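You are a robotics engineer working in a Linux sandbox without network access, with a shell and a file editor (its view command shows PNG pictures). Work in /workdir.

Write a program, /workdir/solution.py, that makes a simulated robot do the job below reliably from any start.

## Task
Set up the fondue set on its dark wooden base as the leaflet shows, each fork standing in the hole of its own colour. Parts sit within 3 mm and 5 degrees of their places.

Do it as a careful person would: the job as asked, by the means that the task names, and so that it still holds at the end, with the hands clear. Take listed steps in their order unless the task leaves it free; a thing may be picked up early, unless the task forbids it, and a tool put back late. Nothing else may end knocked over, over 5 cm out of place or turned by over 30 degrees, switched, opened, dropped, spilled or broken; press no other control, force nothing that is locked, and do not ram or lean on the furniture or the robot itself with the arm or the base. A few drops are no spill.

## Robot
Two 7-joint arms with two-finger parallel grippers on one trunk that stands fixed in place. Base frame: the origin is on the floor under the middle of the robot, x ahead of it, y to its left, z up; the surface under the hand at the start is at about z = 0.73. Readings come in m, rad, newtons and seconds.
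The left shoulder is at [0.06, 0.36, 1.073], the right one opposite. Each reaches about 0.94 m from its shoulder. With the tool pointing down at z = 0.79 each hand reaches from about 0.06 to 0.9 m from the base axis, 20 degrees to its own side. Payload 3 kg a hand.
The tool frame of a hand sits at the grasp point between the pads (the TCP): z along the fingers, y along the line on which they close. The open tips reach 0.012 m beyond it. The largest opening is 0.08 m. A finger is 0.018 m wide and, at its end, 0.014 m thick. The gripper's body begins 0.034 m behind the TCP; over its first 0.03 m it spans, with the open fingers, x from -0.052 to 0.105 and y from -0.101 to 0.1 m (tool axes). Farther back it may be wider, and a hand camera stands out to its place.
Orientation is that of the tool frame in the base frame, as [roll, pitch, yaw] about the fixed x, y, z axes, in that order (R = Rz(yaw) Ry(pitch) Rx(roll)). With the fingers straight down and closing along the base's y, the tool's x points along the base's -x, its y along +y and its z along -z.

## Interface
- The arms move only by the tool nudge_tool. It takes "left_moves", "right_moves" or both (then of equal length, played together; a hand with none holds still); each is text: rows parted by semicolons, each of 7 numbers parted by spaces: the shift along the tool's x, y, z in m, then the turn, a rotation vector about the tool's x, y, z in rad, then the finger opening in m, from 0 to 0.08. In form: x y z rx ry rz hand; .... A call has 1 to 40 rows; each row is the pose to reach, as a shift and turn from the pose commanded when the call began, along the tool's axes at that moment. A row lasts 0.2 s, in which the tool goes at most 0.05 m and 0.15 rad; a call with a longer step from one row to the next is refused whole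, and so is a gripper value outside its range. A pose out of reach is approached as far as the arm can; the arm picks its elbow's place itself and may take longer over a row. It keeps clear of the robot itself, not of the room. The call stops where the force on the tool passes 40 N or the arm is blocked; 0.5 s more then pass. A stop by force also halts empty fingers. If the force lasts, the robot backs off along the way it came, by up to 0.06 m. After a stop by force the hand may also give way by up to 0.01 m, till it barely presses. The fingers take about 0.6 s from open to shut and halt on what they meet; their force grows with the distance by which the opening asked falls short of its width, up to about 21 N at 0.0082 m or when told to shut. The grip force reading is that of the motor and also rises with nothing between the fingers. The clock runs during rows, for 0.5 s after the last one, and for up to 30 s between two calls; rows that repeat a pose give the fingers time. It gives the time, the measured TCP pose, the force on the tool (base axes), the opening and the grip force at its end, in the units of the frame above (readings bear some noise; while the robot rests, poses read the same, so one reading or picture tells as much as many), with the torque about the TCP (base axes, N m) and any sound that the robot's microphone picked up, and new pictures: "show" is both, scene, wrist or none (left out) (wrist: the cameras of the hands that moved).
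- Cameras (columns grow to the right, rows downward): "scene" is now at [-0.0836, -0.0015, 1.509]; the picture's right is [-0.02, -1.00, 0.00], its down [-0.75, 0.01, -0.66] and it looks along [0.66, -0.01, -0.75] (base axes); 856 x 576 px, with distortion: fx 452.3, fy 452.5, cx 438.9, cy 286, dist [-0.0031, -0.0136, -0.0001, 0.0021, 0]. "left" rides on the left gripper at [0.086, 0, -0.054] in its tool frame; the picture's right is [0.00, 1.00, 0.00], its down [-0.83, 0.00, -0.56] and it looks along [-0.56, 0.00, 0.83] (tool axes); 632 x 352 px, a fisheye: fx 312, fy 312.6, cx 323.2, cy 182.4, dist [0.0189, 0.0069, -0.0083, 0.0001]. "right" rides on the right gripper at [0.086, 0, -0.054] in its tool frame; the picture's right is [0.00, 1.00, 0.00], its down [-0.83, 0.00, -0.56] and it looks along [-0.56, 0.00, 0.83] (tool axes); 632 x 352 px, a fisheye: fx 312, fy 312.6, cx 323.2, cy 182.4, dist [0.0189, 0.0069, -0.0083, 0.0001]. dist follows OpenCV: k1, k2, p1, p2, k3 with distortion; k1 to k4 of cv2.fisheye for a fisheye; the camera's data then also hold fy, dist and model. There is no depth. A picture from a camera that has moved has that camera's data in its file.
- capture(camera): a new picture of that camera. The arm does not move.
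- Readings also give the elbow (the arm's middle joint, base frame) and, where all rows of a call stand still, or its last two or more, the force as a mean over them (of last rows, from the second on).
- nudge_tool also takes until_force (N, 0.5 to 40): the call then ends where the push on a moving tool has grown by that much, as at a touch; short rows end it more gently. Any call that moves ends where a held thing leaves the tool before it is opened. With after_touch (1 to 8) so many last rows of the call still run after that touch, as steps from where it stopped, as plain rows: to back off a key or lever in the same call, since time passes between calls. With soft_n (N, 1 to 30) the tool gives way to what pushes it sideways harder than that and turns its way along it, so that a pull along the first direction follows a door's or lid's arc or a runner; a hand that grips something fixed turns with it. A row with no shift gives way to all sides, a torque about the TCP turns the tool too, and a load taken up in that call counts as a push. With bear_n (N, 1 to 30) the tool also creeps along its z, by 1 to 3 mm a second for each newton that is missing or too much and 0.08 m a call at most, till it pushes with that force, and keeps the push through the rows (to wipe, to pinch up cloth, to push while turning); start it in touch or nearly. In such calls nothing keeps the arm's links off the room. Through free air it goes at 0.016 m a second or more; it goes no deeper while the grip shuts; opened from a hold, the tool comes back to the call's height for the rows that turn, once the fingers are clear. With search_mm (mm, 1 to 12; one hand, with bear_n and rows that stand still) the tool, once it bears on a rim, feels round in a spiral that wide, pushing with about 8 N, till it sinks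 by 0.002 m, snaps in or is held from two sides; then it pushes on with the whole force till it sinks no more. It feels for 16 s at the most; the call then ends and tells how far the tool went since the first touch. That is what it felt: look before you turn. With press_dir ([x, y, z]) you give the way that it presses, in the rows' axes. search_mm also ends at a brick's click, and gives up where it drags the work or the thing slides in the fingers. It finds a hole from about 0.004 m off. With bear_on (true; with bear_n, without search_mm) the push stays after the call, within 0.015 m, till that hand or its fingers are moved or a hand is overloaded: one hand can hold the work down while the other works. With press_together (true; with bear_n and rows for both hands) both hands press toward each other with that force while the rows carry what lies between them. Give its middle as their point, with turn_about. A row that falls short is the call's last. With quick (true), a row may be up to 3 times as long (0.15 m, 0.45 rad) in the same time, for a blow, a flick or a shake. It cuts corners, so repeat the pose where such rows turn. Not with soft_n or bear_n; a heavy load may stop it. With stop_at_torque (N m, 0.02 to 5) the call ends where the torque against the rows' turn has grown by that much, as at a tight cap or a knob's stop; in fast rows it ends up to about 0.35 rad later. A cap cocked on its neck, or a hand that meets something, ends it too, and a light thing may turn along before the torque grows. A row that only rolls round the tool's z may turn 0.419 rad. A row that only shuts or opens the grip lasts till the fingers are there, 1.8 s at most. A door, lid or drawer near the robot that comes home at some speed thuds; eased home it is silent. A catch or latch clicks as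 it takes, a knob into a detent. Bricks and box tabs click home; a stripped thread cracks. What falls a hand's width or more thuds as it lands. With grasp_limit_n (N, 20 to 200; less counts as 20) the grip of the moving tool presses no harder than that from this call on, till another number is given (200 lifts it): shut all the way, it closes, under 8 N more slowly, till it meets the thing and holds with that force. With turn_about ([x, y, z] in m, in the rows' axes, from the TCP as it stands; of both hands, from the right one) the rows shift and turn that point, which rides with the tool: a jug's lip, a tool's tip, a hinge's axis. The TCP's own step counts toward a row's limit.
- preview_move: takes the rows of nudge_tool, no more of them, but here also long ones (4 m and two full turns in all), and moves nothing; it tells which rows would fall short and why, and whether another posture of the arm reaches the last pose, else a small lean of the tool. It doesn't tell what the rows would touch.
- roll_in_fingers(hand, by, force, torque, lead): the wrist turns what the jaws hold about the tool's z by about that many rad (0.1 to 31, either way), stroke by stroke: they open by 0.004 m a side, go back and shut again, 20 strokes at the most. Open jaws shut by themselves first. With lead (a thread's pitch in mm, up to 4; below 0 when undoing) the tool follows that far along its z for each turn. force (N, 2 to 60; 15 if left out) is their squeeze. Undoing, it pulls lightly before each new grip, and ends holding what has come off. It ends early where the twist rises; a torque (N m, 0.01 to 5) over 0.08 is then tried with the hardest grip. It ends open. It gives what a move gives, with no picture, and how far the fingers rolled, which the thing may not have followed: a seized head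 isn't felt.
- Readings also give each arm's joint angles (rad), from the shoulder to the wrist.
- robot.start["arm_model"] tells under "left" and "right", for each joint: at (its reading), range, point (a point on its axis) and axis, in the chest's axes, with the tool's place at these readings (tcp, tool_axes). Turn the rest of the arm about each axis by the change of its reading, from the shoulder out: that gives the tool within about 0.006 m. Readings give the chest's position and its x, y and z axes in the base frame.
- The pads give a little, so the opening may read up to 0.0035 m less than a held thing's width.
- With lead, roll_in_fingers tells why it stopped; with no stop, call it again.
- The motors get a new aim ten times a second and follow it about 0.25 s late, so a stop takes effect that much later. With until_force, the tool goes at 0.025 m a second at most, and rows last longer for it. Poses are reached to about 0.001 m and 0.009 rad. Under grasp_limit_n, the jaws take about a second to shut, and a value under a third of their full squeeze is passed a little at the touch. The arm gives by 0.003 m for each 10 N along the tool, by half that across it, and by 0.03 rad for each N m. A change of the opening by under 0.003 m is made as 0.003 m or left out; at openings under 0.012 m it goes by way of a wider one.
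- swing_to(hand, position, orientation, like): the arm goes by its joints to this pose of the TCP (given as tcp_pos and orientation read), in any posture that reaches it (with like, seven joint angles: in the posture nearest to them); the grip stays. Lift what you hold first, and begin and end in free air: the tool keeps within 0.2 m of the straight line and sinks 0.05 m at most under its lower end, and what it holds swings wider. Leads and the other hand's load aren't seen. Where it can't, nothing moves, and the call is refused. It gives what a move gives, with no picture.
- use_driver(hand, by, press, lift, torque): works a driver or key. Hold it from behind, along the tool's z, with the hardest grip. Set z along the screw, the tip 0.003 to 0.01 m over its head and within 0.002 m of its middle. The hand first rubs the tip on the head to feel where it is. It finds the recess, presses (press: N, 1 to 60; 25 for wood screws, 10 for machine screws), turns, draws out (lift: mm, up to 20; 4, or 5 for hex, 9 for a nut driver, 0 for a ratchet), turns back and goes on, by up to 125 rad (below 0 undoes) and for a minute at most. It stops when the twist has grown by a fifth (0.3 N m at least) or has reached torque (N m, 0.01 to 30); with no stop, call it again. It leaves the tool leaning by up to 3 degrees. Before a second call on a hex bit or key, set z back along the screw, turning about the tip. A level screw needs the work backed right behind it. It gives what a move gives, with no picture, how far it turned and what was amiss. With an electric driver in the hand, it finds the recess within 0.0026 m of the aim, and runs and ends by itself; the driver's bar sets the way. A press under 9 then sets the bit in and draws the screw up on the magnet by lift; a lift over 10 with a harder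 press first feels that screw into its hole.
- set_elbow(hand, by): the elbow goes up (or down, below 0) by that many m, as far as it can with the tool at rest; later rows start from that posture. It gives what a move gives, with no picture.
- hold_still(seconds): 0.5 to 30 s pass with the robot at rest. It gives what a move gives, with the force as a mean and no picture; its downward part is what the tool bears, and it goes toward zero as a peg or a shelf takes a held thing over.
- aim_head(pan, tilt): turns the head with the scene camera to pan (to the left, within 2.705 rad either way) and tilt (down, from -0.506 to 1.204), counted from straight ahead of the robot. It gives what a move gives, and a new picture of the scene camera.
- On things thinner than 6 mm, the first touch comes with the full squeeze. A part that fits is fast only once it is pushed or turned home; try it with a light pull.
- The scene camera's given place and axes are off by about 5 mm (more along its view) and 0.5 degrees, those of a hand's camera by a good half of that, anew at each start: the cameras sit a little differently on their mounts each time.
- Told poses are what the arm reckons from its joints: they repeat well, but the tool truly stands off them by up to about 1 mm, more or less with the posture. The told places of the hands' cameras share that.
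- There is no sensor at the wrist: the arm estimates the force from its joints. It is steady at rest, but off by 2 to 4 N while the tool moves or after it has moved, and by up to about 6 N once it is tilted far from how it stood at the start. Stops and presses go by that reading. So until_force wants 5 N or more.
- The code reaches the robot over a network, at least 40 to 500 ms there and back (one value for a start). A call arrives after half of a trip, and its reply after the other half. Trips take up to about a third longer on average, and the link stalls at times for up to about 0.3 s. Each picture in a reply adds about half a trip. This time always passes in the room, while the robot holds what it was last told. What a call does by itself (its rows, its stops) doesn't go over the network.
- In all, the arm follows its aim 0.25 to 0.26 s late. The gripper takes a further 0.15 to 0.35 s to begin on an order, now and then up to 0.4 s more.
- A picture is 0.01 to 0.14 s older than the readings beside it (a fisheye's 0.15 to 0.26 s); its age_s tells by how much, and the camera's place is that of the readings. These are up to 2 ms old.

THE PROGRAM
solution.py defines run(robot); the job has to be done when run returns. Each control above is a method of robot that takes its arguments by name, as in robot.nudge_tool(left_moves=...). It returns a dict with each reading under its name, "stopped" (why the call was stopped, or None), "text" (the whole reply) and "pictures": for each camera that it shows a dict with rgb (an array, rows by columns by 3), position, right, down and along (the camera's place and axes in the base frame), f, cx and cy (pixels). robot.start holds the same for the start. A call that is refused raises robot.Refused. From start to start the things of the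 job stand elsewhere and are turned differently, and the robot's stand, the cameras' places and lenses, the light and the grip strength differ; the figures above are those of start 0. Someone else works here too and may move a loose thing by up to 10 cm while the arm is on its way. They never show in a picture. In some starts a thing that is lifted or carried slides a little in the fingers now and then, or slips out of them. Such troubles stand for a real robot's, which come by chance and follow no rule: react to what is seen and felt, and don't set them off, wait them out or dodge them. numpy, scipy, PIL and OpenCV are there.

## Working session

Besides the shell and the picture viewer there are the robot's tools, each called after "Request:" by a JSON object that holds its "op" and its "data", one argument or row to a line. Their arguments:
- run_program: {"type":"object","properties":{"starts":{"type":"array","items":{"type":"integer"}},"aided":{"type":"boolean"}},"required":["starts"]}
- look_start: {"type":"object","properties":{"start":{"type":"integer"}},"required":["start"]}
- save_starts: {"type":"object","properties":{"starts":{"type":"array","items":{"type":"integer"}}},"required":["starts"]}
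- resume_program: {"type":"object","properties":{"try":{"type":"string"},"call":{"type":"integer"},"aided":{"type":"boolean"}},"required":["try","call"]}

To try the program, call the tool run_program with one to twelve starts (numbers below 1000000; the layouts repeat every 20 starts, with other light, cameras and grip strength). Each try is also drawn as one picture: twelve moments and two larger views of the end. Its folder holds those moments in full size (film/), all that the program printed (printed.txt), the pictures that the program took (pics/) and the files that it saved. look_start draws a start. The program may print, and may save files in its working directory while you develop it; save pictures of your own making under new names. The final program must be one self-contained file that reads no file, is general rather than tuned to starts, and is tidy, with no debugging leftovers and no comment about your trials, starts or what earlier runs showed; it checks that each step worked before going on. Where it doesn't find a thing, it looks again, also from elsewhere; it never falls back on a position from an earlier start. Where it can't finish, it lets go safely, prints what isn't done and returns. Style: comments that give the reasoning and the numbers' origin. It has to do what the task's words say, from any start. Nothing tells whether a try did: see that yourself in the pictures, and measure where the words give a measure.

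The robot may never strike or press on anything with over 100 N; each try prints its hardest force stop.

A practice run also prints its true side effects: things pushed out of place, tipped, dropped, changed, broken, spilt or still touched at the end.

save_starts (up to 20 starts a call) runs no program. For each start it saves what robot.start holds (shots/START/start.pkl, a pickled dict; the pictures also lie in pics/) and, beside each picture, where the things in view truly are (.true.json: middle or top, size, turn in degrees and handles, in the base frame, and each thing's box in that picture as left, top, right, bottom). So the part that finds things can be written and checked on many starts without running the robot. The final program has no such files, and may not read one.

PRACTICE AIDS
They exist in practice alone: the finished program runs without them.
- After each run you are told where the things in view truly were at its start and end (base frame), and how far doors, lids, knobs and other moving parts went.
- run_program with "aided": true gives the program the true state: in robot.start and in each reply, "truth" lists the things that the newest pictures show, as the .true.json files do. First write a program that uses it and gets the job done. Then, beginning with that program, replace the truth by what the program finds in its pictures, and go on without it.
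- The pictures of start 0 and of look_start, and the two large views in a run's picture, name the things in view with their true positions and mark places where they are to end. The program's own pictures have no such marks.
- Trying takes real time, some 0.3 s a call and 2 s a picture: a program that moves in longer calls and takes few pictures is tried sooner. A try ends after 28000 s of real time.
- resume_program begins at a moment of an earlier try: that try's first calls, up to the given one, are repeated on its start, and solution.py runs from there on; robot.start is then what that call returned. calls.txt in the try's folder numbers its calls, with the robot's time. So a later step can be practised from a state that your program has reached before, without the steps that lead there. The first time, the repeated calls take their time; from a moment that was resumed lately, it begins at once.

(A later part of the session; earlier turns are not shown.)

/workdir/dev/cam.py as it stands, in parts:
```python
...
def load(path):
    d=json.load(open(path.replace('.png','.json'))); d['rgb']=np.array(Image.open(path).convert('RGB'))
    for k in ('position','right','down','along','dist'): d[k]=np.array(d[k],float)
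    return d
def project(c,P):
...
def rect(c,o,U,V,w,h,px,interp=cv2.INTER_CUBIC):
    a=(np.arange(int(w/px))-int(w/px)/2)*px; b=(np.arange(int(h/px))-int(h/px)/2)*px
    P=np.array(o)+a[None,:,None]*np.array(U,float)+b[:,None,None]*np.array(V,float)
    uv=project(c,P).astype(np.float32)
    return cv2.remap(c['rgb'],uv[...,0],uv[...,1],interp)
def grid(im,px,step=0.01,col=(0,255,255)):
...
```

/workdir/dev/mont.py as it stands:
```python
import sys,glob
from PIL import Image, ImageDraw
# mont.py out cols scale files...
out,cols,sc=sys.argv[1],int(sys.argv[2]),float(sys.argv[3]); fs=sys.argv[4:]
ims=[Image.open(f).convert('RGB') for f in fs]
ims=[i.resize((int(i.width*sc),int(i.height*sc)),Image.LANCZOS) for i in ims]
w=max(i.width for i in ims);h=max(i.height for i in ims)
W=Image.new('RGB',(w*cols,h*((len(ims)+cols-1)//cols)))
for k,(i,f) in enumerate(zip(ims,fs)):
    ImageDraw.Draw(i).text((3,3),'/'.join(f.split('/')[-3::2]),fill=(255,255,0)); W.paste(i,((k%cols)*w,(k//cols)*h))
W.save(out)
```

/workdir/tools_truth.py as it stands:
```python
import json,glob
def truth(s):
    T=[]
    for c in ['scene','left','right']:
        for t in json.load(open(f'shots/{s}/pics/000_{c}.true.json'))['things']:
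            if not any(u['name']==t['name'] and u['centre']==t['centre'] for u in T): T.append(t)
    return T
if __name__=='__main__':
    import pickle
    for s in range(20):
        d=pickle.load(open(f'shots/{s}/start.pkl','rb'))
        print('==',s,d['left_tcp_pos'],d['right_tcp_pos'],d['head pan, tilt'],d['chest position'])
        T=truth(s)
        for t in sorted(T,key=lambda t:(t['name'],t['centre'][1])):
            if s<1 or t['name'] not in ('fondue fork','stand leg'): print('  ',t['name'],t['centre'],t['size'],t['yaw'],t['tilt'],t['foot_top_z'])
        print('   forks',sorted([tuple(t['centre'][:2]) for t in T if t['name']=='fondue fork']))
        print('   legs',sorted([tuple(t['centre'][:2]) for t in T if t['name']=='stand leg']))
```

View /tmp/a.png

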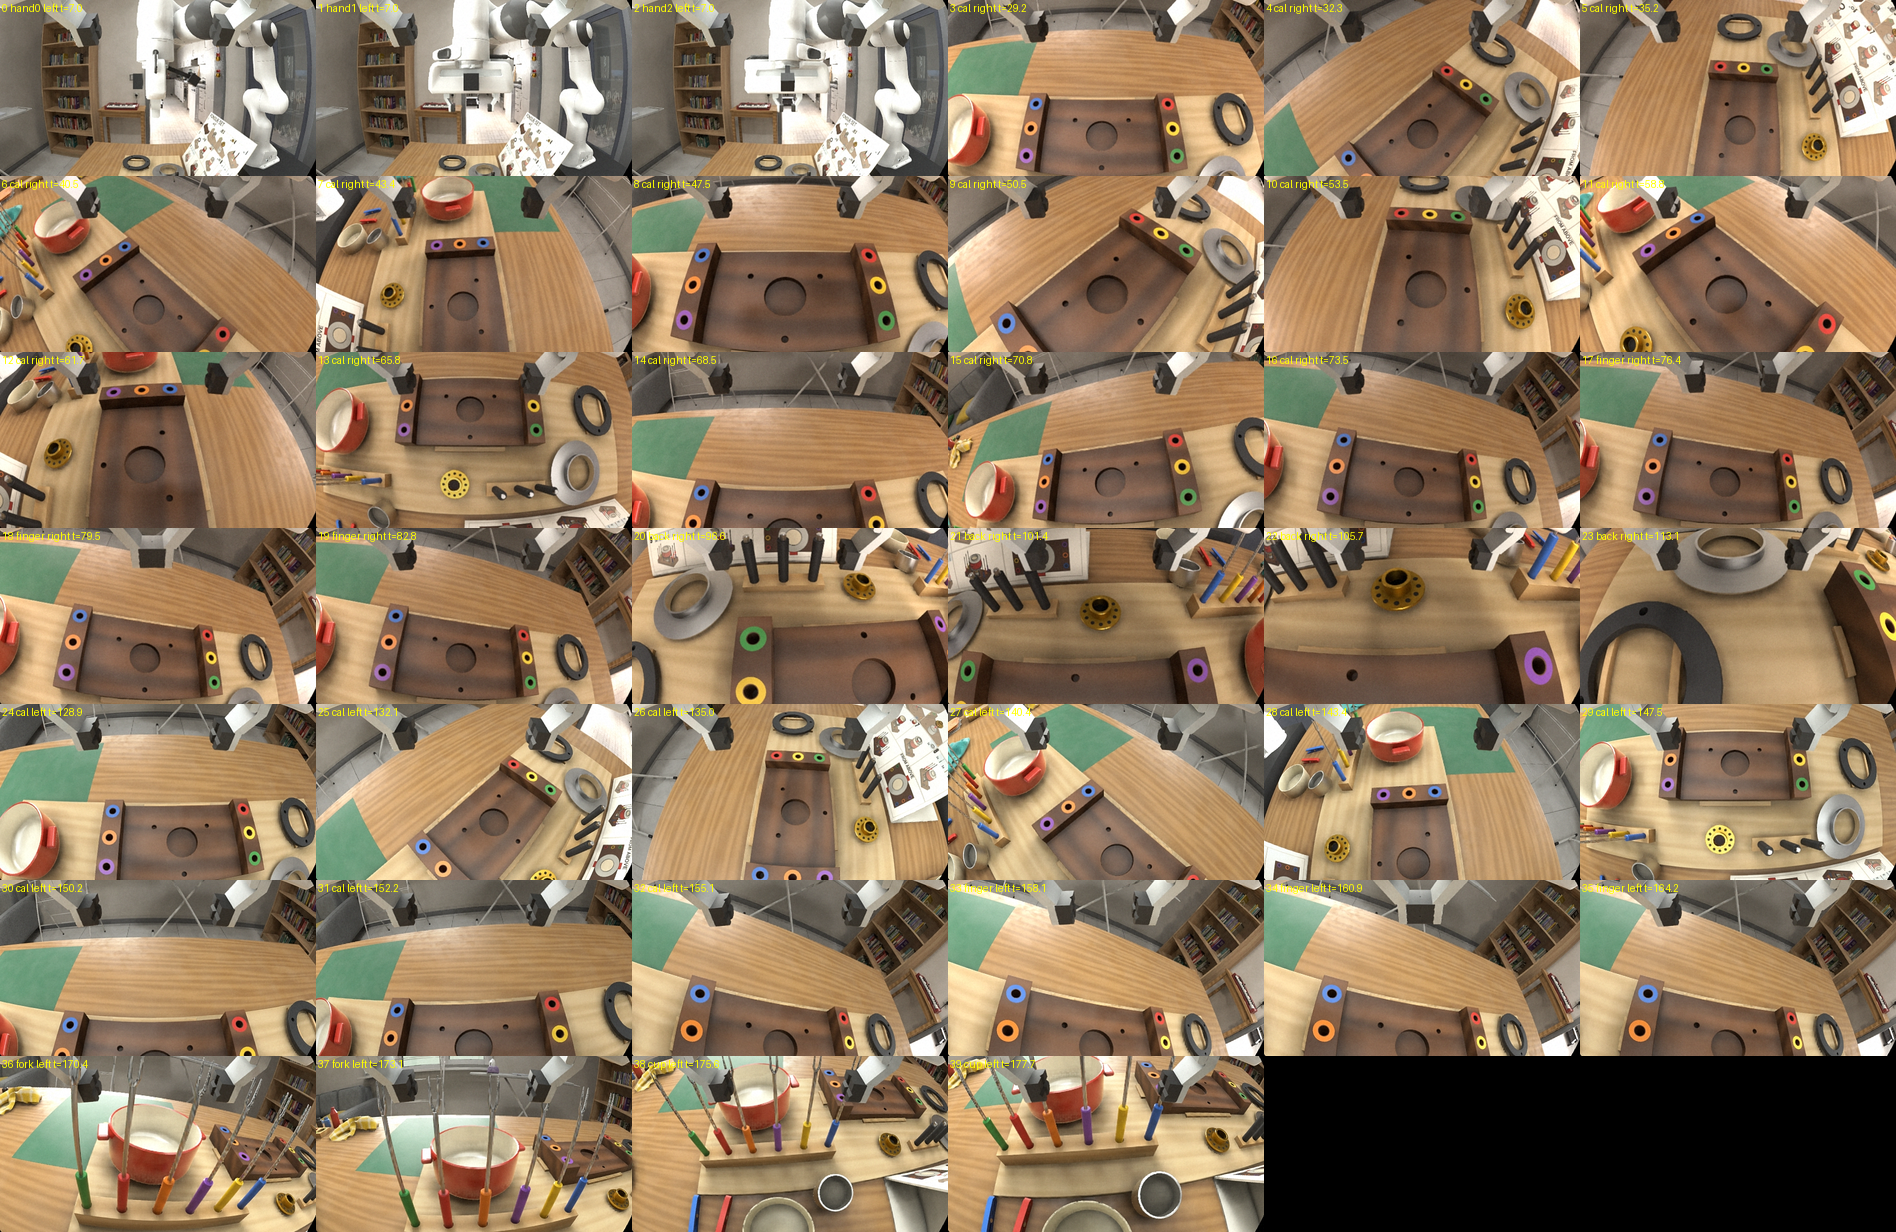

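View /workdir/runs/006_start0/film.png

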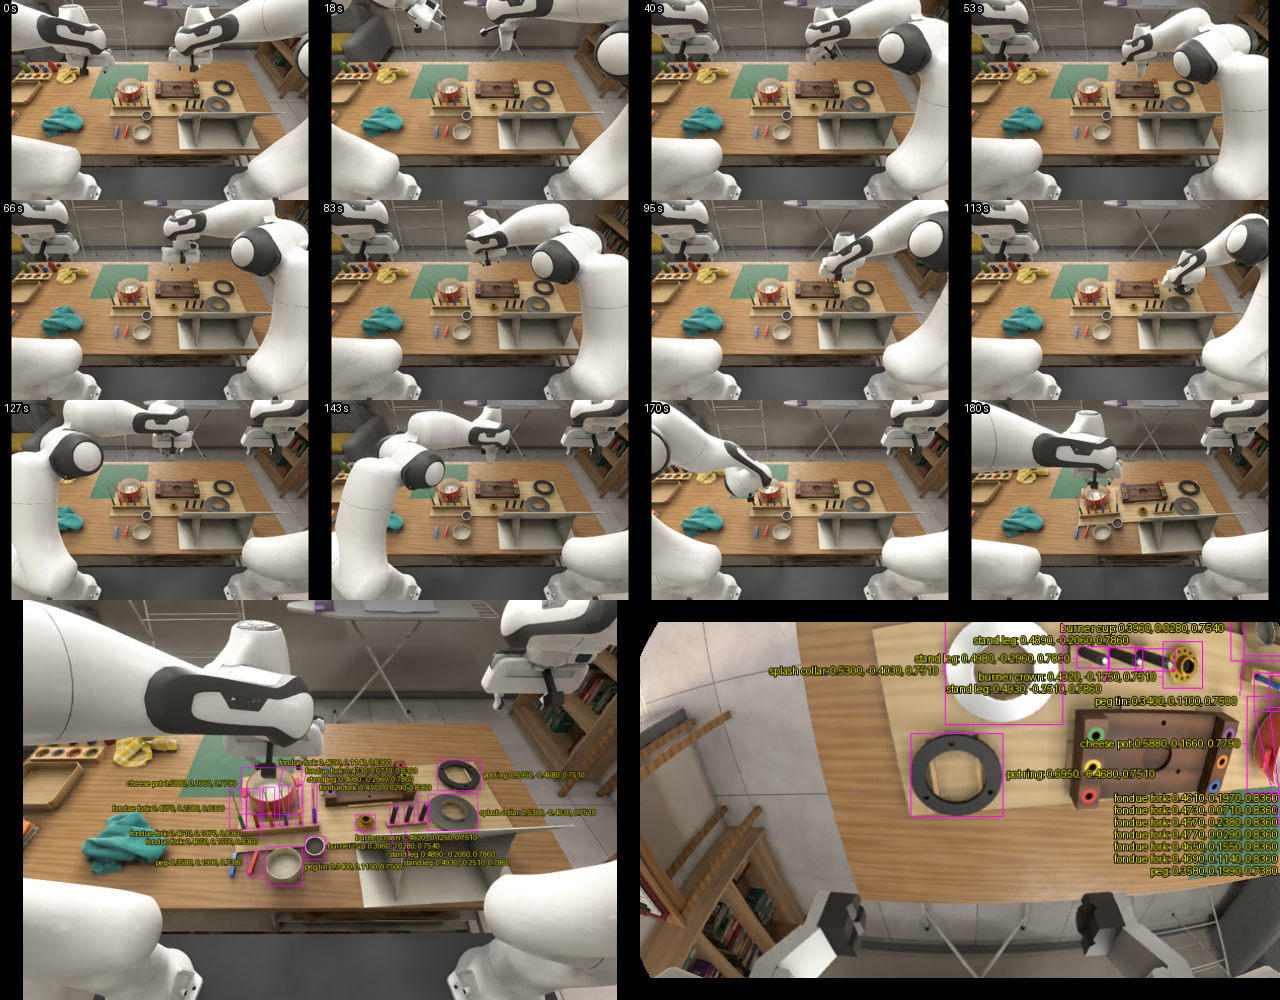

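```bash
cd /workdir; python3 - <<'E'
import pickle,sys,numpy as np
sys.path.insert(0,'dev')
from cam import *
log=pickle.load(open('/workdir/runs/006_start0/log.pkl','rb'))
for i in range(35,40):
    tag,side,d,c=log[i]
    print(i,d['clock'],d['stopped'],d['left_tcp_pos'],d['left_orientation'],d['left_contact_force'],[(t['name'],t['centre'],t['yaw']) for t in d['truth'] if t['name'] in('cheese pot','burner cup','fondue parts board')], np.round(c['position'],3))
    # fork handle foot as seen
c=log[38][3]
print(np.round(project(c,[[0.525,0.295,0.77],[0.457,0.238,0.77]])))
ims=[grid(rect(log[i][3],[0.6,-0.1,1.24],[-1,0,0],[0,0,-1],0.3,0.36,0.0006),0.0006) for i in (0,1,2)]
Image.fromarray(np.hstack(ims)).save('/tmp/a.png')
E
```

```text
35 164.2 None [0.7212, -0.0169, 0.9367] [-2.641, 0.136, 3.138] [0.6, -0.4, 0.6] [('burner cup', [0.447, 0.09, 0.754], -26.0), ('cheese pot', [0.647, 0.211, 0.779], -169.0), ('fondue parts board', [0.615, -0.1, 0.749], 90.0)] [0.63  0.009 0.972]
36 170.4 stopped in row 3 (left hand): the force on the tool passed its limit at 44 N (the readings are from after the stop); the commanded pose is now the measured one [0.5288, 0.2394, 0.9118] [-2.952, 0.358, -3.14] [0.1, -0.1, 3.2] [('burner cup', [0.446, 0.09, 0.754], -26.0), ('cheese pot', [0.645, 0.212, 0.779], -169.0)] [0.43  0.249 0.932]
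37 173.1 None [0.4702, 0.2092, 0.9305] [-3.129, 0.504, -3.129] [-1.3, -4.5, 1.8] [('burner cup', [0.409, 0.068, 0.754], -23.0), ('cheese pot', [0.602, 0.202, 0.779], -166.0)] [0.369 0.208 0.936]
38 175.6 None [0.4203, 0.0996, 0.9309] [-3.134, 0.003, -3.14] [-1.2, -1.5, 0.2] [('burner cup', [0.396, 0.028, 0.754], -25.0), ('cheese pot', [0.588, 0.166, 0.779], -164.0)] [0.334 0.1   0.985]
39 177.7 stopped in row 4 (left hand): the force on the tool passed its limit at 56 N (the readings are from after the stop); the commanded pose is now the measured one [0.4296, 0.0938, 0.8851] [-3.135, 0.059, -3.138] [0.5, 0.3, 4.8] [('burner cup', [0.396, 0.028, 0.754], -25.0), ('cheese pot', [0.588, 0.166, 0.779], -164.0)] [0.341 0.095 0.935]
[[512. 218.]
 [484. 160.]]
```

View /tmp/a.png

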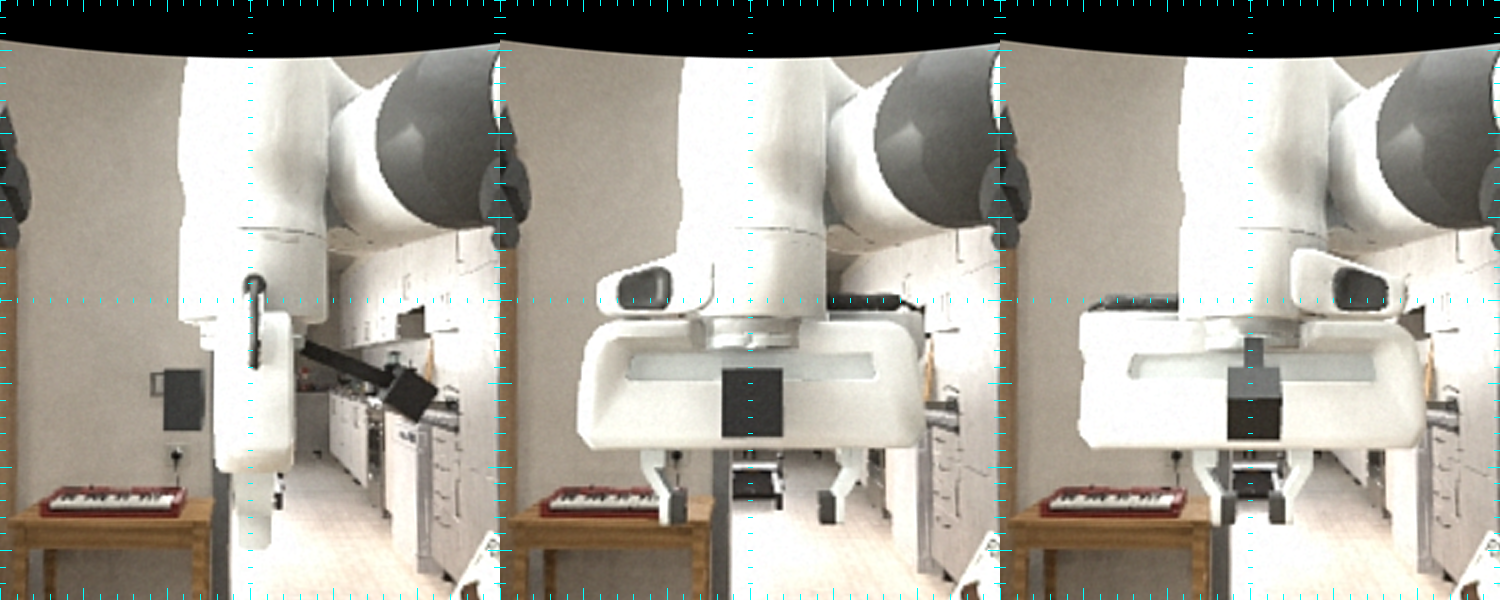

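```bash
cd /workdir; python3 - <<'E'
import pickle,sys,numpy as np
log=pickle.load(open('/workdir/runs/006_start0/log.pkl','rb'))
for i in (29,30,31):
    tag,side,d,c=log[i]
    print(i,d['stopped'],d['left_tcp_pos'],d['left_orientation'],d['left_joint angles'],[k for k in d if not k.startswith(('left_','right_'))])
    print([l for l in d['text'].split('\n') if not l.startswith(('left_','right_','chest','head','clock'))])
print('q samples')
for i in (3,5,7,8,13,14,15,16,20,23,24,26,28,29,37,38):
    tag,side,d,c=log[i]; print(i,side,d[side+'_tcp_pos'],d[side+'_orientation'],d[side+'_joint angles'])
E
```

```text
29 None [0.6205, -0.0992, 0.9693] [-3.141, -0.396, 3.142] [0.494, 1.033, 0.304, 0.719, -0.012, 1.723, 0.693] ['stopped', 'text', 'clock', "left joints allow a turn about the tool's z of", 'chest position', 'chest axes', 'head pan, tilt', 'truth']
["left joints allow a turn about the tool's z of: [4.538, -1.396]"]
30 None [0.7403, -0.0997, 0.9502] [-3.142, 0.204, 3.14] [0.548, 0.991, 0.136, 0.892, -0.257, 1.105, 0.71] ['stopped', 'text', 'clock', "left joints allow a turn about the tool's z of", 'chest position', 'chest axes', 'head pan, tilt', 'truth']
["left joints allow a turn about the tool's z of: [4.538, -1.396]"]
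31 None [0.7181, -0.1155, 0.9557] [3.04, 0.134, 3.138] [0.634, 1.183, 0.105, 0.499, -0.26, 1.424, 0.707] ['stopped', 'text', 'clock', 'left hand out of reach, approached as far as the arm can', "left joints allow a turn about the tool's z of", 'chest position', 'chest axes', 'head pan, tilt', 'truth']
['left hand out of reach, approached as far as the arm can: row 2 (row 2: the arm is stretched; short by 0.026 m and 0.122 rad)', "left joints allow a turn about the tool's z of: [4.363, -1.396]"]
q samples
3 right [0.69, -0.1005, 0.9799] [3.138, 0.0, 3.141] [0.318, 0.49, 0.086, 1.621, -0.044, 1.031, 0.417]
5 right [0.6898, -0.1008, 0.9803] [3.14, -0.001, 1.641] [0.511, 0.49, -0.143, 1.623, 0.08, 1.03, 1.843]
7 right [0.6895, -0.1001, 0.9802] [-3.14, 0.0, -1.641] [0.126, 0.508, 0.319, 1.621, -0.178, 1.038, -1.004]
8 right [0.6897, -0.1004, 0.9002] [3.14, -0.002, 3.141] [0.34, 0.593, 0.058, 1.67, -0.038, 0.88, 0.414]
13 right [0.62, -0.1006, 0.9704] [3.138, -0.396, -3.138] [0.3, 0.536, 0.108, 1.536, 0.101, 1.44, 0.37]
14 right [0.7401, -0.1006, 0.9498] [-3.138, 0.202, -3.139] [0.368, 0.581, 0.01, 1.607, -0.117, 0.77, 0.452]
15 right [0.6799, -0.1501, 0.9706] [2.843, 0.002, -3.141] [0.096, 0.393, 0.192, 1.838, 0.284, 0.853, 0.087]
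16 right [0.68, -0.0504, 0.9701] [-2.842, 0.004, 3.14] [0.506, 0.637, 0.031, 1.388, -0.29, 1.283, 0.642]
20 right [0.5998, -0.1956, 0.8603] [-3.142, -0.004, -0.042] [-0.033, 0.391, 0.325, 2.168, -0.216, 0.609, -2.655]
23 right [0.6198, -0.3502, 0.8001] [-3.141, -0.004, -0.042] [-0.215, 0.511, 0.215, 2.168, -0.23, 0.48, -2.923]
24 left [0.6902, -0.0497, 0.98] [-3.14, 0.001, -3.141] [0.314, 0.787, 0.407, 1.185, -0.302, 1.223, 0.712]
26 left [0.6904, -0.0497, 0.9796] [3.138, 0.002, 1.642] [0.194, 0.838, 0.609, 1.178, -0.466, 1.255, -0.717]
28 left [0.6906, -0.0497, 0.9801] [-3.141, -0.002, -1.641] [0.583, 0.75, -0.01, 1.189, 0.009, 1.203, 2.072]
29 left [0.6205, -0.0992, 0.9693] [-3.141, -0.396, 3.142] [0.494, 1.033, 0.304, 0.719, -0.012, 1.723, 0.693]
37 left [0.4702, 0.2092, 0.9305] [-3.129, 0.504, -3.129] [-0.616, -0.244, 0.984, 2.868, -0.279, -0.063, 0.696]
38 left [0.4203, 0.0996, 0.9309] [-3.134, 0.003, -3.14] [-0.042, -0.096, 0.677, 2.571, 0.106, 0.642, 0.55]
```

```bash
mkdir -p /workdir/src; cd /workdir; cat > src/10_core.py <<'E'
import itertools

import cv2
import numpy as np
from scipy.optimize import least_squares, linear_sum_assignment
from scipy.spatial.transform import Rotation

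X, Y, Z = np.eye(3)


# ---------------------------------------------------------------------------------------------
# Poses
# ---------------------------------------------------------------------------------------------

def unit(v):
    v = np.asarray(v, float)
    return v / (np.linalg.norm(v, axis=-1, keepdims=True) + 1e-12)


def rot(vector):
    """Rotation matrix of a rotation vector."""
    return cv2.Rodrigues(np.asarray(vector, float))[0]


def rotvec(matrix):
    return Rotation.from_matrix(matrix).as_rotvec()


def wrap(angle, period=2 * np.pi):
    return (angle + period / 2) % period - period / 2


def heading(angle):
    return np.array([np.cos(angle), np.sin(angle), 0.0])


def swing(a, b):
    """The smallest rotation that takes direction a to direction b."""
    axis = np.cross(a, b)
    return rot(unit(axis) * np.arctan2(np.linalg.norm(axis), np.dot(a, b)))


class Pose:
    """A rigid placement: `a @ b` chains two, `a(points)` carries points into a's parent frame."""

    def __init__(self, p=(0, 0, 0), R=None):
        self.p = np.array(p, float)
        self.R = np.eye(3) if R is None else np.array(R, float)

    def __matmul__(self, other):
        return Pose(self.p + self.R @ other.p, self.R @ other.R)

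    def __call__(self, points):
        return np.asarray(points, float) @ self.R.T + self.p

    def inv(self):
        return Pose(-self.R.T @ self.p, self.R.T)

    def shifted(self, by):
        return Pose(self.p + by, self.R)

    def stepped(self, x):
        """Shifted by x[:3] and turned about its own origin by x[3:], both in its own axes."""
        return self @ Pose(x[:3], rot(x[3:6]))

    def toward(self, other, share):
        return Pose(self.p + share * (other.p - self.p),
                    self.R @ rot(share * rotvec(self.R.T @ other.R)))

    @property
    def axis(self):
        return self.R[:, 2]

    @property
    def tilt(self):
        return np.arccos(np.clip(self.R[2, 2], -1, 1))

    @property
    def yaw(self):
        level = swing(self.axis, Z) @ self.R
        return np.arctan2(level[1, 0], level[0, 0])


def upright(p, yaw=0.0):
    return Pose(p, rot(yaw * Z))


# ---------------------------------------------------------------------------------------------
# Pictures
# ---------------------------------------------------------------------------------------------

class View:
    """A picture with its lens and its camera's pose (axes: right, down, along)."""

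    def __init__(self, picture):
        self.rgb = np.asarray(picture["rgb"], np.float32)
        self.smooth = cv2.GaussianBlur(self.rgb, (0, 0), 0.7)
        self.focal = np.array([picture["f"], picture.get("fy", picture["f"])], float)
        self.centre = np.array([picture["cx"], picture["cy"]], float)
        self.dist = np.array(picture.get("dist", np.zeros(5)), float)
        self.fisheye = picture.get("model") == "fisheye"
        axes = np.column_stack([picture["right"], picture["down"], picture["along"]])
        u, _, vt = np.linalg.svd(axes)
        self.told = Pose(picture["position"], u @ vt)
        self.pose = self.told
        self.tool = None
        self.free = np.ones(self.rgb.shape[:2], np.uint8)

    def project_local(self, points):
        x, y, z = points[..., 0], points[..., 1], points[..., 2]
        k = self.dist
        if self.fisheye:
            r = np.hypot(x, y) + 1e-12
            t = np.minimum(np.arctan2(r, z), 1.6)
            t2 = t * t
            s = t * (1 + t2 * (k[0] + t2 * (k[1] + t2 * (k[2] + t2 * k[3])))) / r
            u, v = x * s, y * s
        else:
            z = np.maximum(z, 1e-3)
            x, y = x / z, y / z
            r2 = np.minimum(x * x + y * y, 2.5)
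            s = 1 + r2 * (k[0] + r2 * (k[1] + r2 * k[4]))
            u = x * s + 2 * k[2] * x * y + k[3] * (r2 + 2 * x * x)
            v = y * s + k[2] * (r2 + 2 * y * y) + 2 * k[3] * x * y
        return np.stack([u, v], -1) * self.focal + self.centre

    def project(self, points):
        return self.project_local((np.asarray(points, float) - self.pose.p) @ self.pose.R)

    def rays(self, pixels):
        flat = ((np.asarray(pixels, float) - self.centre) / self.focal).reshape(-1, 1, 2)
        undistort = cv2.fisheye.undistortPoints if self.fisheye else cv2.undistortPoints
        xy = undistort(flat, np.eye(3), self.dist[:4] if self.fisheye else self.dist)[:, 0]
        rays = unit(np.column_stack([xy, np.ones(len(xy))])) @ self.pose.R.T
        return rays.reshape(np.shape(pixels)[:-1] + (3,))

    def on_level(self, pixels, z):
        rays = self.rays(pixels)
        return self.pose.p + rays * ((z - self.pose.p[2]) / rays[..., 2])[..., None]

    def read(self, pixels, image=None):
        """The picture (or a map of its size) at these pixel positions, interpolated."""
        image = self.smooth if image is None else image
        flat = np.asarray(pixels, np.float32).reshape(-1, 2)
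        padded = np.zeros((-(-len(flat) // 1024) * 1024, 2), np.float32)
        padded[:len(flat)] = flat
        out = cv2.remap(image, padded.reshape(-1, 1024, 2), None, cv2.INTER_LINEAR,
                        borderMode=cv2.BORDER_REPLICATE)
        out = out.reshape((-1,) + image.shape[2:])[:len(flat)]
        return out.reshape(np.shape(pixels)[:-1] + image.shape[2:])

    def shows(self, pixels, border=3):
        """Which pixels lie in the picture and aren't covered by the hand."""
        height, width = self.free.shape
        u, v = pixels[..., 0], pixels[..., 1]
        inside = (u > border) & (u < width - 1 - border) & (v > border) & (v < height - 1 - border)
        return inside & (self.free[np.clip(v, 0, height - 1).astype(int),
                                   np.clip(u, 0, width - 1).astype(int)] > 0)

    def cover(self, points, free=None, grow=2):
        """Marks the convex body with these corner points as hiding what lies behind it."""
        free = self.free if free is None else free
        hull = cv2.convexHull(np.clip(self.project(points), -2000, 3000).astype(np.int32))
        cv2.fillConvexPoly(free, hull, 0)
        cv2.polylines(free, [hull], True, 0, 2 * grow)


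# An edge's contrast is the colour weighting that rises from its inner side to its outer side.
ANY = np.zeros(3)
DARK_INSIDE = np.ones(3) / np.sqrt(3)
BRIGHT_INSIDE = -DARK_INSIDE


class Edges:
    """Sample points on a model's edges, each with its tangent, outward direction and contrast."""

    def __init__(self, points, tangents, outward, contrast=ANY, seen=True):
        self.points = np.asarray(points, float)
        count = len(self.points)
        self.tangents, self.outward, self.contrast = (
            np.broadcast_to(a, (count, 3)) for a in (tangents, outward, contrast))
        self.seen = np.broadcast_to(seen, count)

    @staticmethod
    def join(pieces):
        return Edges(*(np.concatenate([getattr(piece, name) for piece in pieces])
                       for name in ("points", "tangents", "outward", "contrast", "seen")))

    def only(self, keep):
        return Edges(self.points, self.tangents, self.outward, self.contrast, self.seen & keep)

    def placed(self, pose):
        return Edges(pose(self.points), self.tangents @ pose.R.T, self.outward @ pose.R.T,
                     self.contrast, self.seen)


def circle(radius, z, contrast=ANY, count=48, at=(0, 0)):
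    angles = (np.arange(count) + 0.5) * 2 * np.pi / count
    outward = np.column_stack([np.cos(angles), np.sin(angles), np.zeros(count)])
    return Edges(radius * outward + [at[0], at[1], z], np.cross(Z, outward), outward, contrast)


def line(a, b, outward, contrast=ANY, count=12):
    a, b = np.array(a, float), np.array(b, float)
    return Edges(np.linspace(a, b, count), unit(b - a), outward, contrast)


def flanks(radius, z0, z1, eye, contrast=ANY, count=12):
    """The two outlines of a cylinder about the z axis, as seen from the point `eye`."""
    bearing = np.arctan2(eye[1], eye[0])
    spread = np.arccos(min(radius / max(np.hypot(eye[0], eye[1]), 1e-6), 1.0))
    sides = [heading(bearing + sign * spread) for sign in (1, -1)]
    return Edges.join([line(radius * s + z0 * Z, radius * s + z1 * Z, s, contrast, count)
                       for s in sides]).only(spread > 0.3)


def edge_normals(view, edges):
    """Pixel positions of placed edges, and their outward normals in the picture."""
    pixels = view.project(edges.points)
    along = unit(view.project(edges.points + 1e-4 * edges.tangents) - pixels)
    normals = np.column_stack([along[:, 1], -along[:, 0]])
    out = view.project(edges.points + 1e-4 * edges.outward) - pixels
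    return pixels, normals * np.where(np.sum(normals * out, 1) < 0, -1, 1)[:, None]


def match_edges(view, edges, reach):
    """Looks for each edge point up to `reach` pixels along its normal.

    Gives the pixels found, the normals, and a weight from 0 (nothing there) to 1 (clear edge).
    """
    pixels, normals = edge_normals(view, edges)
    along = np.column_stack([-normals[:, 1], normals[:, 0]])
    steps = np.arange(-np.ceil(reach) - 1.5, np.ceil(reach) + 1.6, 0.5)
    probes = pixels[:, None] + steps[None, :, None] * normals[:, None]
    profile = np.mean([view.read(probes + s * along[:, None]) for s in (-1, 0, 1)], 0)
    # Dividing by the brightness makes an edge in the shade count like one in the light;
    # the 25 grey levels added keep the grain of dark areas from counting.
    rise = (profile[:, 4:] - profile[:, :-4]) / (profile[:, 2:-2].mean(2, keepdims=True) + 25)
    signed = np.einsum("nsc,nc->ns", rise, edges.contrast)
    strength = np.where(edges.contrast.any(1)[:, None], signed, np.linalg.norm(rise, axis=2))
    steps = steps[2:-2]
    left, mid, right = strength[:, :-2], strength[:, 1:-1], strength[:, 2:]
    peaks = np.where((mid >= left) & (mid > right), np.maximum(mid, 0), 0)
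    best = np.argmax(np.sqrt(peaks) * np.exp(-0.5 * (steps[1:-1] / reach) ** 2), 1)
    rows = np.arange(len(pixels))
    a, b, c = left[rows, best], mid[rows, best], right[rows, best]
    offset = steps[1:-1][best] + 0.5 * np.clip(0.5 * (a - c) / (a - 2 * b + c - 1e-9), -0.5, 0.5)
    found = pixels + offset[:, None] * normals
    weight = np.clip((peaks[rows, best] - 0.04) / 0.12, 0, 1)
    visible = edges.seen & view.shows(pixels) & view.shows(found)
    return found, normals, weight * visible, visible


class Fit:
    """A fitted pose with its covariance, the share of its edges that were found in place,
    and the share that could be seen at all."""

    def __init__(self, pose, covariance, support, in_view):
        self.pose, self.covariance, self.support, self.in_view = pose, covariance, support, in_view


def fit_pose(views, outline, start, sigma, reaches=(6, 4, 2.5, 2, 1.5)):
    """Moves a model until its edges lie on those of the pictures.

    outline(eye) gives the model's edges in its own frame for a camera at `eye` in that frame.
    sigma holds how far the pose may be expected off `start`: three shifts and three turns in
    the model's axes, 0 for what is known.
    """
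    sigma = np.asarray(sigma, float)
    free = np.flatnonzero(sigma)
    x = np.zeros(6)
    for reach in reaches:
        pose = start.stepped(x)
        matches = []
        for view in views:
            edges = outline(pose.inv()(view.pose.p))
            matches.append((view, edges.points) + match_edges(view, edges.placed(pose), reach))

        def misses(x):
            pose = start.stepped(x)
            return np.concatenate([np.sum((view.project(pose(points)) - found) * normals, 1)
                                   for view, points, found, normals, _, _ in matches])

        weight = np.concatenate([m[4] for m in matches])
        miss = misses(x)
        slopes = np.column_stack([(misses(x + 1e-5 * np.eye(6)[i]) - miss) / 1e-5 for i in free])
        step = np.zeros(len(free))
        for scale in (reach / 2, reach / 3, reach / 4, reach / 4):
            w = weight / (1 + ((miss + slopes @ step) / scale) ** 2) ** 2
            # Neighbouring points share their errors, so each counts as good to one pixel only.
            normal = slopes.T @ (w[:, None] * slopes) + np.diag(sigma[free] ** -2.0)
            step = -np.linalg.solve(normal, slopes.T @ (w * miss) + x[free] / sigma[free] ** 2)
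        x[free] += step
    visible = np.concatenate([m[5] for m in matches])
    support = np.sum(weight * (np.abs(misses(x)) < 1.0)) / max(visible.sum(), 1)
    covariance = np.zeros((6, 6))
    covariance[np.ix_(free, free)] = np.linalg.inv(normal)
    return Fit(start.stepped(x), covariance, support, visible.mean())
E
cat > dev/geo_base.py <<'E'
import pickle,sys
exec(open('/workdir/src/10_core.py').read())
log=pickle.load(open('/workdir/runs/006_start0/log.pkl','rb'))
B=upright([0.677,-0.1,0.739],np.pi/2)
def feats(g):
    a,b,zt,rl,zd=g
    return np.array([[sx*a,k*b,zt] for sx in(-1,1) for k in(-1,0,1)]+[[rl*np.cos(t),rl*np.sin(t),zd] for t in np.radians([90,210,330])])
g0=np.array([.125,.048,.045,.059,.016])
mounts={}
for side in('right','left'):
    obs=[]
    for i,(tag,s,d,c) in enumerate(log):
        if s!=side or tag not in('cal','back') : continue
        v=View(c)
        for k,P in enumerate(B(feats(g0))):
            r=0.0125 if k<6 else 0.004
            if not v.shows(v.project(P),12): continue
            f=fit_pose([v],lambda e:circle(r,0,ANY if k<6 else DARK_INSIDE,32),upright(P),[.005,.005,0,0,0,0],(8,6,4,2,2))
            if f.support>0.8: obs.append((i,v,k,v.project(f.pose.p)))
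    ids=sorted({o[0] for o in obs})
    def res(x):
        M=Pose().stepped(x[:6]); Bp=B.stepped([*x[6:9],0,0,x[9]]); F=Bp(feats([x[10],x[11],0.045,x[12],x[13]]))
        out=[]
        for i,v,k,uv in obs:
            e=x[14+6*ids.index(i):][:6]
            v.pose=v.told.stepped(e)@M; out.append(v.project(F[k])-uv)
        return np.concatenate(out+[x[14:]/np.tile([.0004]*3+[.001]*3,len(ids))*0.3,x[:6]/[.003,.003,.003,.005,.005,.005]*0.3])
    x0=np.r_[np.zeros(10),.125,.048,.059,.016,np.zeros(6*len(ids))]
    r=least_squares(res,x0,x_scale=1e-3,loss='soft_l1',f_scale=0.5)
    print(side,len(obs),'mount',np.round(r.x[:6]*1e3,2),'base',np.round(r.x[6:10]*1e3,2),'geo',np.round(r.x[10:14]*1e3,2),'rms',np.sqrt(np.mean(r.fun[:2*len(obs)]**2)), np.median(np.abs(r.fun[:2*len(obs)])))
    print(np.round(np.std(r.x[14:].reshape(-1,6),0)*1e3,2)); print('sd',np.round(np.sqrt(np.diag(np.linalg.inv(r.jac.T@r.jac)))[:14]*0.3*1e3,2))
    mounts[side]=r.x[:6]
pickle.dump(mounts,open('/tmp/mounts6.pkl','wb'))
E
python3 dev/geo_base.py
```

```text
right 48 mount [-1.35 -1.33 -4.42  0.17  0.17  0.55] base [-0.27 -0.25 -1.08 -2.36] geo [126.95  49.85  58.85  19.73] rms 0.14028721500414174 0.07723475387209078
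[0.1  0.13 0.17 0.13 0.18 0.26]
sd [0.39 0.62 0.73 1.52 1.63 2.09 0.16 0.16 0.99 2.27 0.35 0.15 0.16 0.29]
left 22 mount [ 0.74  2.   -1.58 -0.89  0.97  1.82] base [ 0.05 -0.6   0.39  1.23] geo [126.47  49.75  58.98  19.28] rms 0.09950094084824133 0.06735465285649411
[0.08 0.07 0.05 0.08 0.14 0.12]
sd [0.93 0.97 0.76 2.87 3.   2.66 0.31 0.28 1.19 2.52 0.57 0.27 0.25 0.51]
```

```bash
cd /workdir; cat > dev/geo_view.py <<'E'
import pickle,sys
exec(open('/workdir/src/10_core.py').read())
from PIL import Image
sys.path.insert(0,'/workdir/dev'); from cam import grid
log=pickle.load(open('/workdir/runs/006_start0/log.pkl','rb')); mounts=pickle.load(open('/tmp/mounts6.pkl','rb'))
def V(i):
    v=View(log[i][3]); v.pose=v.told.stepped(mounts[log[i][1]]); return v
def plane(v,o,U,W,w,h,px):
    a=(np.arange(round(w/px))-round(w/px)/2)*px; b=(np.arange(round(h/px))-round(h/px)/2)*px
    uv=v.project(np.array(o)+a[None,:,None]*np.array(U)+b[:,None,None]*np.array(W)).astype(np.float32)
    im=cv2.remap(v.rgb,uv[...,0],uv[...,1],cv2.INTER_CUBIC)
    return grid((255*(np.clip(im,0,255)/255)**0.7).astype(np.uint8),px)
def side(v,o,w,h,px):
    d=unit((np.array(o)-v.pose.p)*[1,1,0]); return plane(v,o,np.cross(d,Z),-Z,w,h,px)
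if __name__=='__main__':
    px=0.0002
    a=[side(V(22),[0.525,-0.07,0.75],.08,.11,px),plane(V(13),[0.525,-0.07,0.748],-Y,-X,.08,.11,px),side(V(20),[0.515,-0.195,0.789],.06,.11,px),side(V(10),[0.515,-0.24,0.789],.05,.11,px),side(V(39),[0.396,0.028,0.76],.09,.11,px)]
    b=[side(V(23),[0.537,-0.35,0.749],.18,.11,px),side(V(7),[0.647,0.211,0.789],.36,.22,2*px)]
    Image.fromarray(np.vstack([np.hstack(a),np.hstack(b)])).save('/tmp/a.png')
E
python3 dev/geo_view.py
```

```text
(no output)
```

View /tmp/a.png

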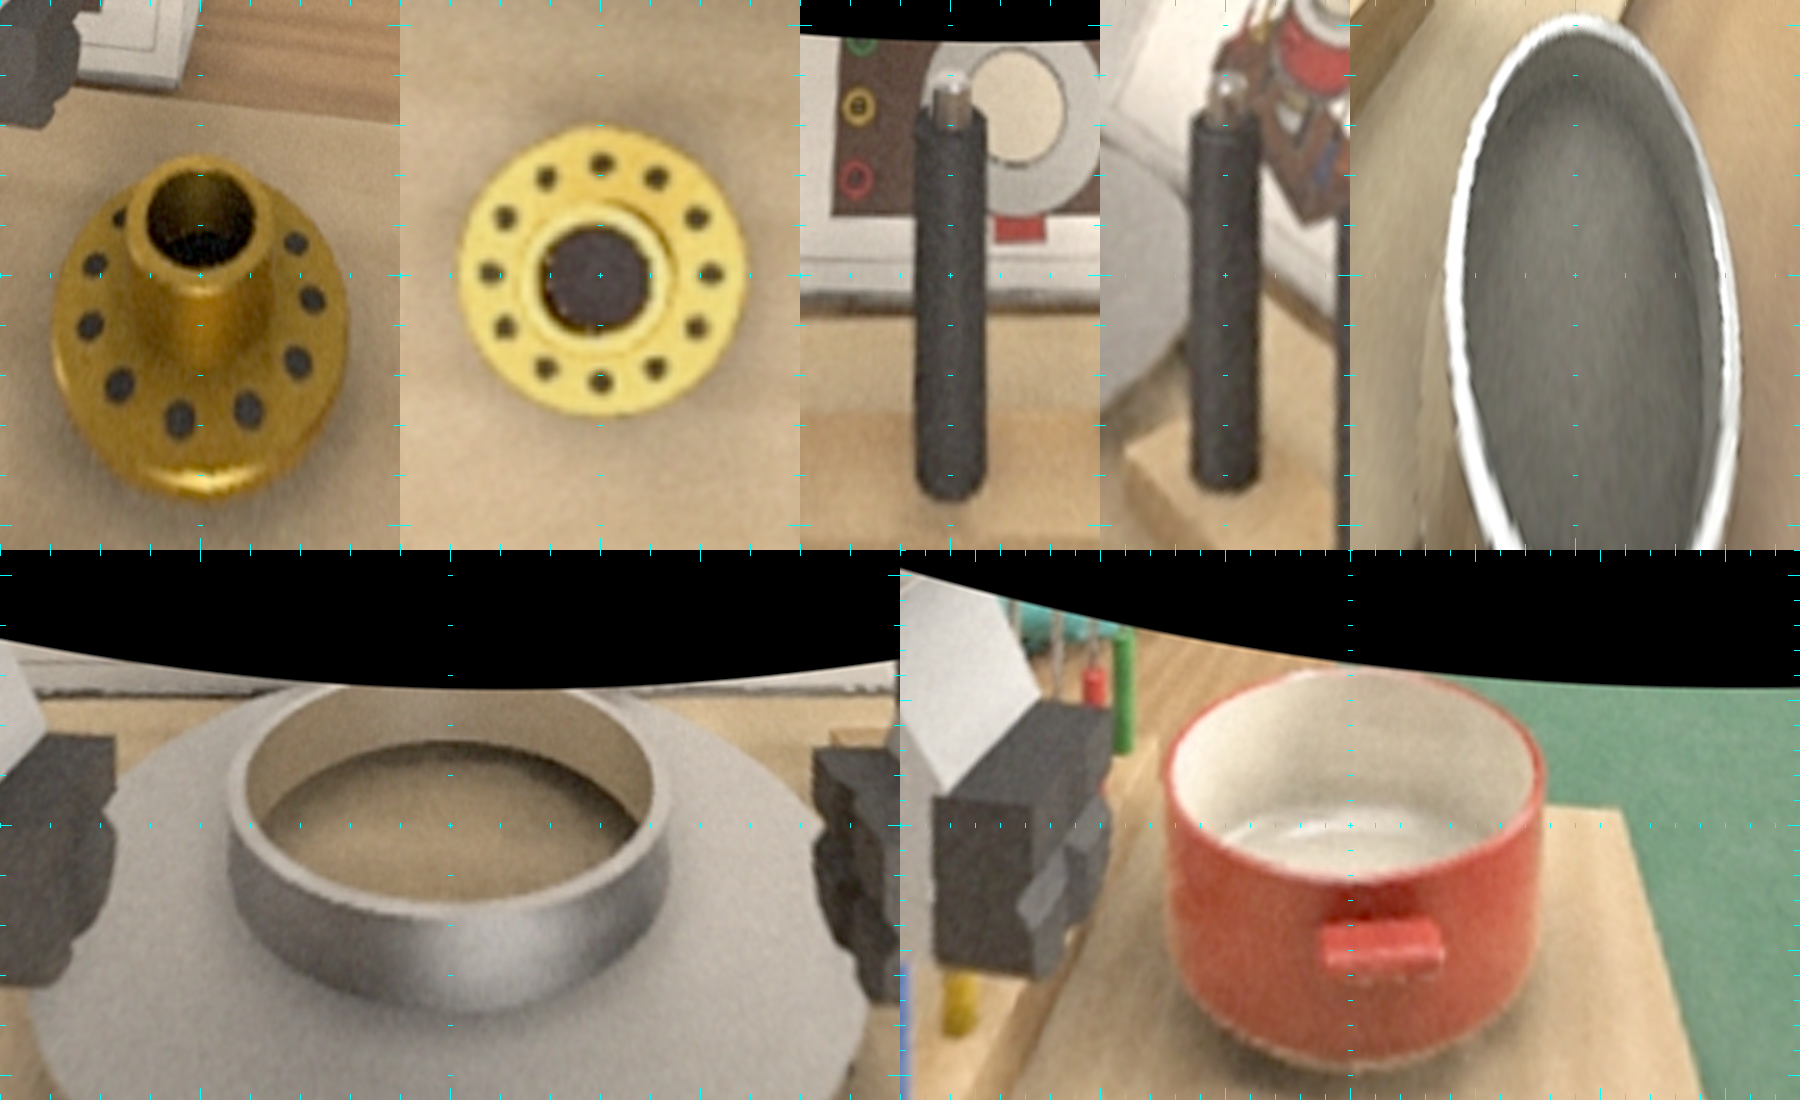

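```bash
cd /workdir; cat > dev/geo_parts.py <<'E'
import sys; sys.path.insert(0,'/workdir/dev')
from geo_view import *
def fit_shape(views,fn,x0,reaches=(4,3,2,2,1.5)):
    x=np.array(x0,float)
    for reach in reaches:
        M=[(v,)+match_edges(v,fn(x,v),reach) for v in views]
        def res(x): return np.concatenate([np.sqrt(w)*np.sum((v.project(fn(x,v).points)-f)*n,1) for v,f,n,w,_ in M])
        r=least_squares(lambda y:np.r_[res(y),(y-x0)/0.01],x,loss='cauchy',f_scale=reach/4,x_scale=1e-3); x=r.x
    w=np.concatenate([m[3] for m in M]); vis=np.concatenate([m[4] for m in M])
    return x,np.sum(w*(np.abs(res(x))<0.7))/vis.sum()
def circ(name,ids,c,r,z,con=ANY,far=None):
    def fn(x,v):
        e=circle(x[3],x[2],con,64,x[:2])
        if far is not None: e=e.only(far*(e.outward@unit((v.pose.p-[*x[:2],0])*[1,1,0]))<-0.2)
        return e
    x,s=fit_shape([V(i) for i in ids],fn,[*c,z,r]); print(name,'xy',np.round(x[:2]*1e3,1),'z-739 %.1f r %.2f'%((x[2]-0.739)*1e3,x[3]*1e3),'sup %.2f'%s)
if __name__=='__main__':
    c=(0.525,-0.07); ids=(5,7,10,12,13,20,21,22)
    circ('crown bore',ids,c,.0107,.763,DARK_INSIDE); circ('crown neck',ids,c,.0143,.763,ANY,1); circ('crown flange far',ids,c,.029,.747,ANY,1); circ('crown flange near',ids,c,.029,.745,ANY,-1)
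    for k in (0,3,6,9): circ('dot',ids,np.array(c)+.022*heading(k*np.pi/6)[:2],.0025,.747,DARK_INSIDE)
    c=(0.695,-0.43); ids=(3,4,5,9,13,16,23)
    circ('ring out far',ids,c,.071,.756,DARK_INSIDE,1); circ('ring out near',ids,c,.071,.747,DARK_INSIDE,-1);circ('ring in near',ids,c,.048,.756,BRIGHT_INSIDE,-1);circ('ring in far',ids,c,.048,.747,BRIGHT_INSIDE,1)
    c=(0.537,-0.35); ids=(4,5,9,13,20,23)
    circ('collar out',ids,c,.076,.746,ANY); circ('collar in',ids,c,.040,.763,ANY);circ('collar neck far',ids,c,.043,.763,ANY,1)
    c=(0.647,0.211); ids=(6,7,11,13,15,27,28,29)
    circ('pot in',ids,c,.071,.818,unit([1,-1,-1])); circ('pot out far',ids,c,.075,.818,ANY,1); circ('pot foot',ids,c,.072,.745,ANY,-1)
    c=(0.677,-0.1); ids=(8,9,10,11,12,20)
    circ('recess',ids,c,.029,.759,DARK_INSIDE); circ('recess floor',(20,13,16,15),c,.029,.751,ANY,1); circ('leg hole',ids,(0.618,-0.1),.004,.759,DARK_INSIDE)
    circ('paint',ids,(0.627,-0.227),.0125,.784,ANY);circ('fork hole',ids,(0.627,-0.227),.0062,.784,DARK_INSIDE)
    c=(0.396,0.028); ids=(38,39)
    px=0.0002
    a=[side(V(37),[0.49,0.165,0.85],.10,.22,px*1.2),side(V(20),[0.525,0.085,0.84],.05,.22,px*1.2),side(V(38),[0.465,0.155,0.84],.07,.22,px*1.2)]
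    from cam import load
    v=View(load('/workdir/runs/005_start24/pics/066_right.png')); a.append(side(v,[0.725,-0.219,0.90],.05,.11,px*.6))
    v=View(load('/workdir/runs/005_start24/pics/062_right.png')); a.append(side(v,[0.725,-0.219,0.79],.04,.11,px*.6))
    Image.fromarray(np.hstack(a)).save('/tmp/a.png')
E
python3 dev/geo_parts.py
```

```text
crown bore xy [525.5 -70.2] z-739 23.0 r 10.26 sup 0.81
crown neck xy [522.9 -69.6] z-739 20.7 r 15.73 sup 0.43
crown flange far xy [525.5 -70.3] z-739 8.7 r 28.50 sup 0.84
crown flange near xy [525.2 -70. ] z-739 6.5 r 28.82 sup 0.78
dot xy [547.3 -70.2] z-739 9.3 r 1.99 sup 0.91
dot xy [525.8 -48.1] z-739 9.9 r 1.99 sup 0.94
dot xy [503.9 -70.2] z-739 12.9 r 1.76 sup 0.33
dot xy [525.4 -92. ] z-739 9.6 r 2.02 sup 0.95
ring out far xy [ 694.3 -429.1] z-739 16.3 r 69.75 sup 0.81
ring out near xy [ 694.6 -430. ] z-739 7.8 r 70.18 sup 0.85
ring in near xy [ 694.7 -430.3] z-739 14.5 r 46.70 sup 0.86
ring in far xy [ 694.4 -429.7] z-739 7.9 r 46.72 sup 0.38
collar out xy [ 536.5 -350.1] z-739 7.3 r 76.24 sup 0.79
collar in xy [ 536.8 -350.3] z-739 22.9 r 39.51 sup 0.74
collar neck far xy [ 536.7 -350.1] z-739 23.6 r 38.88 sup 0.64
pot in xy [647.4 211.9] z-739 77.3 r 71.44 sup 0.46
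pot out far xy [649.2 224.1] z-739 74.2 r 72.68 sup 0.54
pot foot xy [650.7 213.7] z-739 -0.3 r 71.17 sup 0.38
recess xy [ 677.3 -100.4] z-739 18.1 r 28.73 sup 0.93
recess floor xy [ 677.1 -100.3] z-739 7.5 r 29.91 sup 0.75
leg hole xy [ 618.3 -100.3] z-739 18.9 r 3.97 sup 0.96
paint xy [ 627.  -227.2] z-739 44.4 r 13.11 sup 0.99
fork hole xy [ 627.1 -227. ] z-739 44.2 r 5.55 sup 0.90
```

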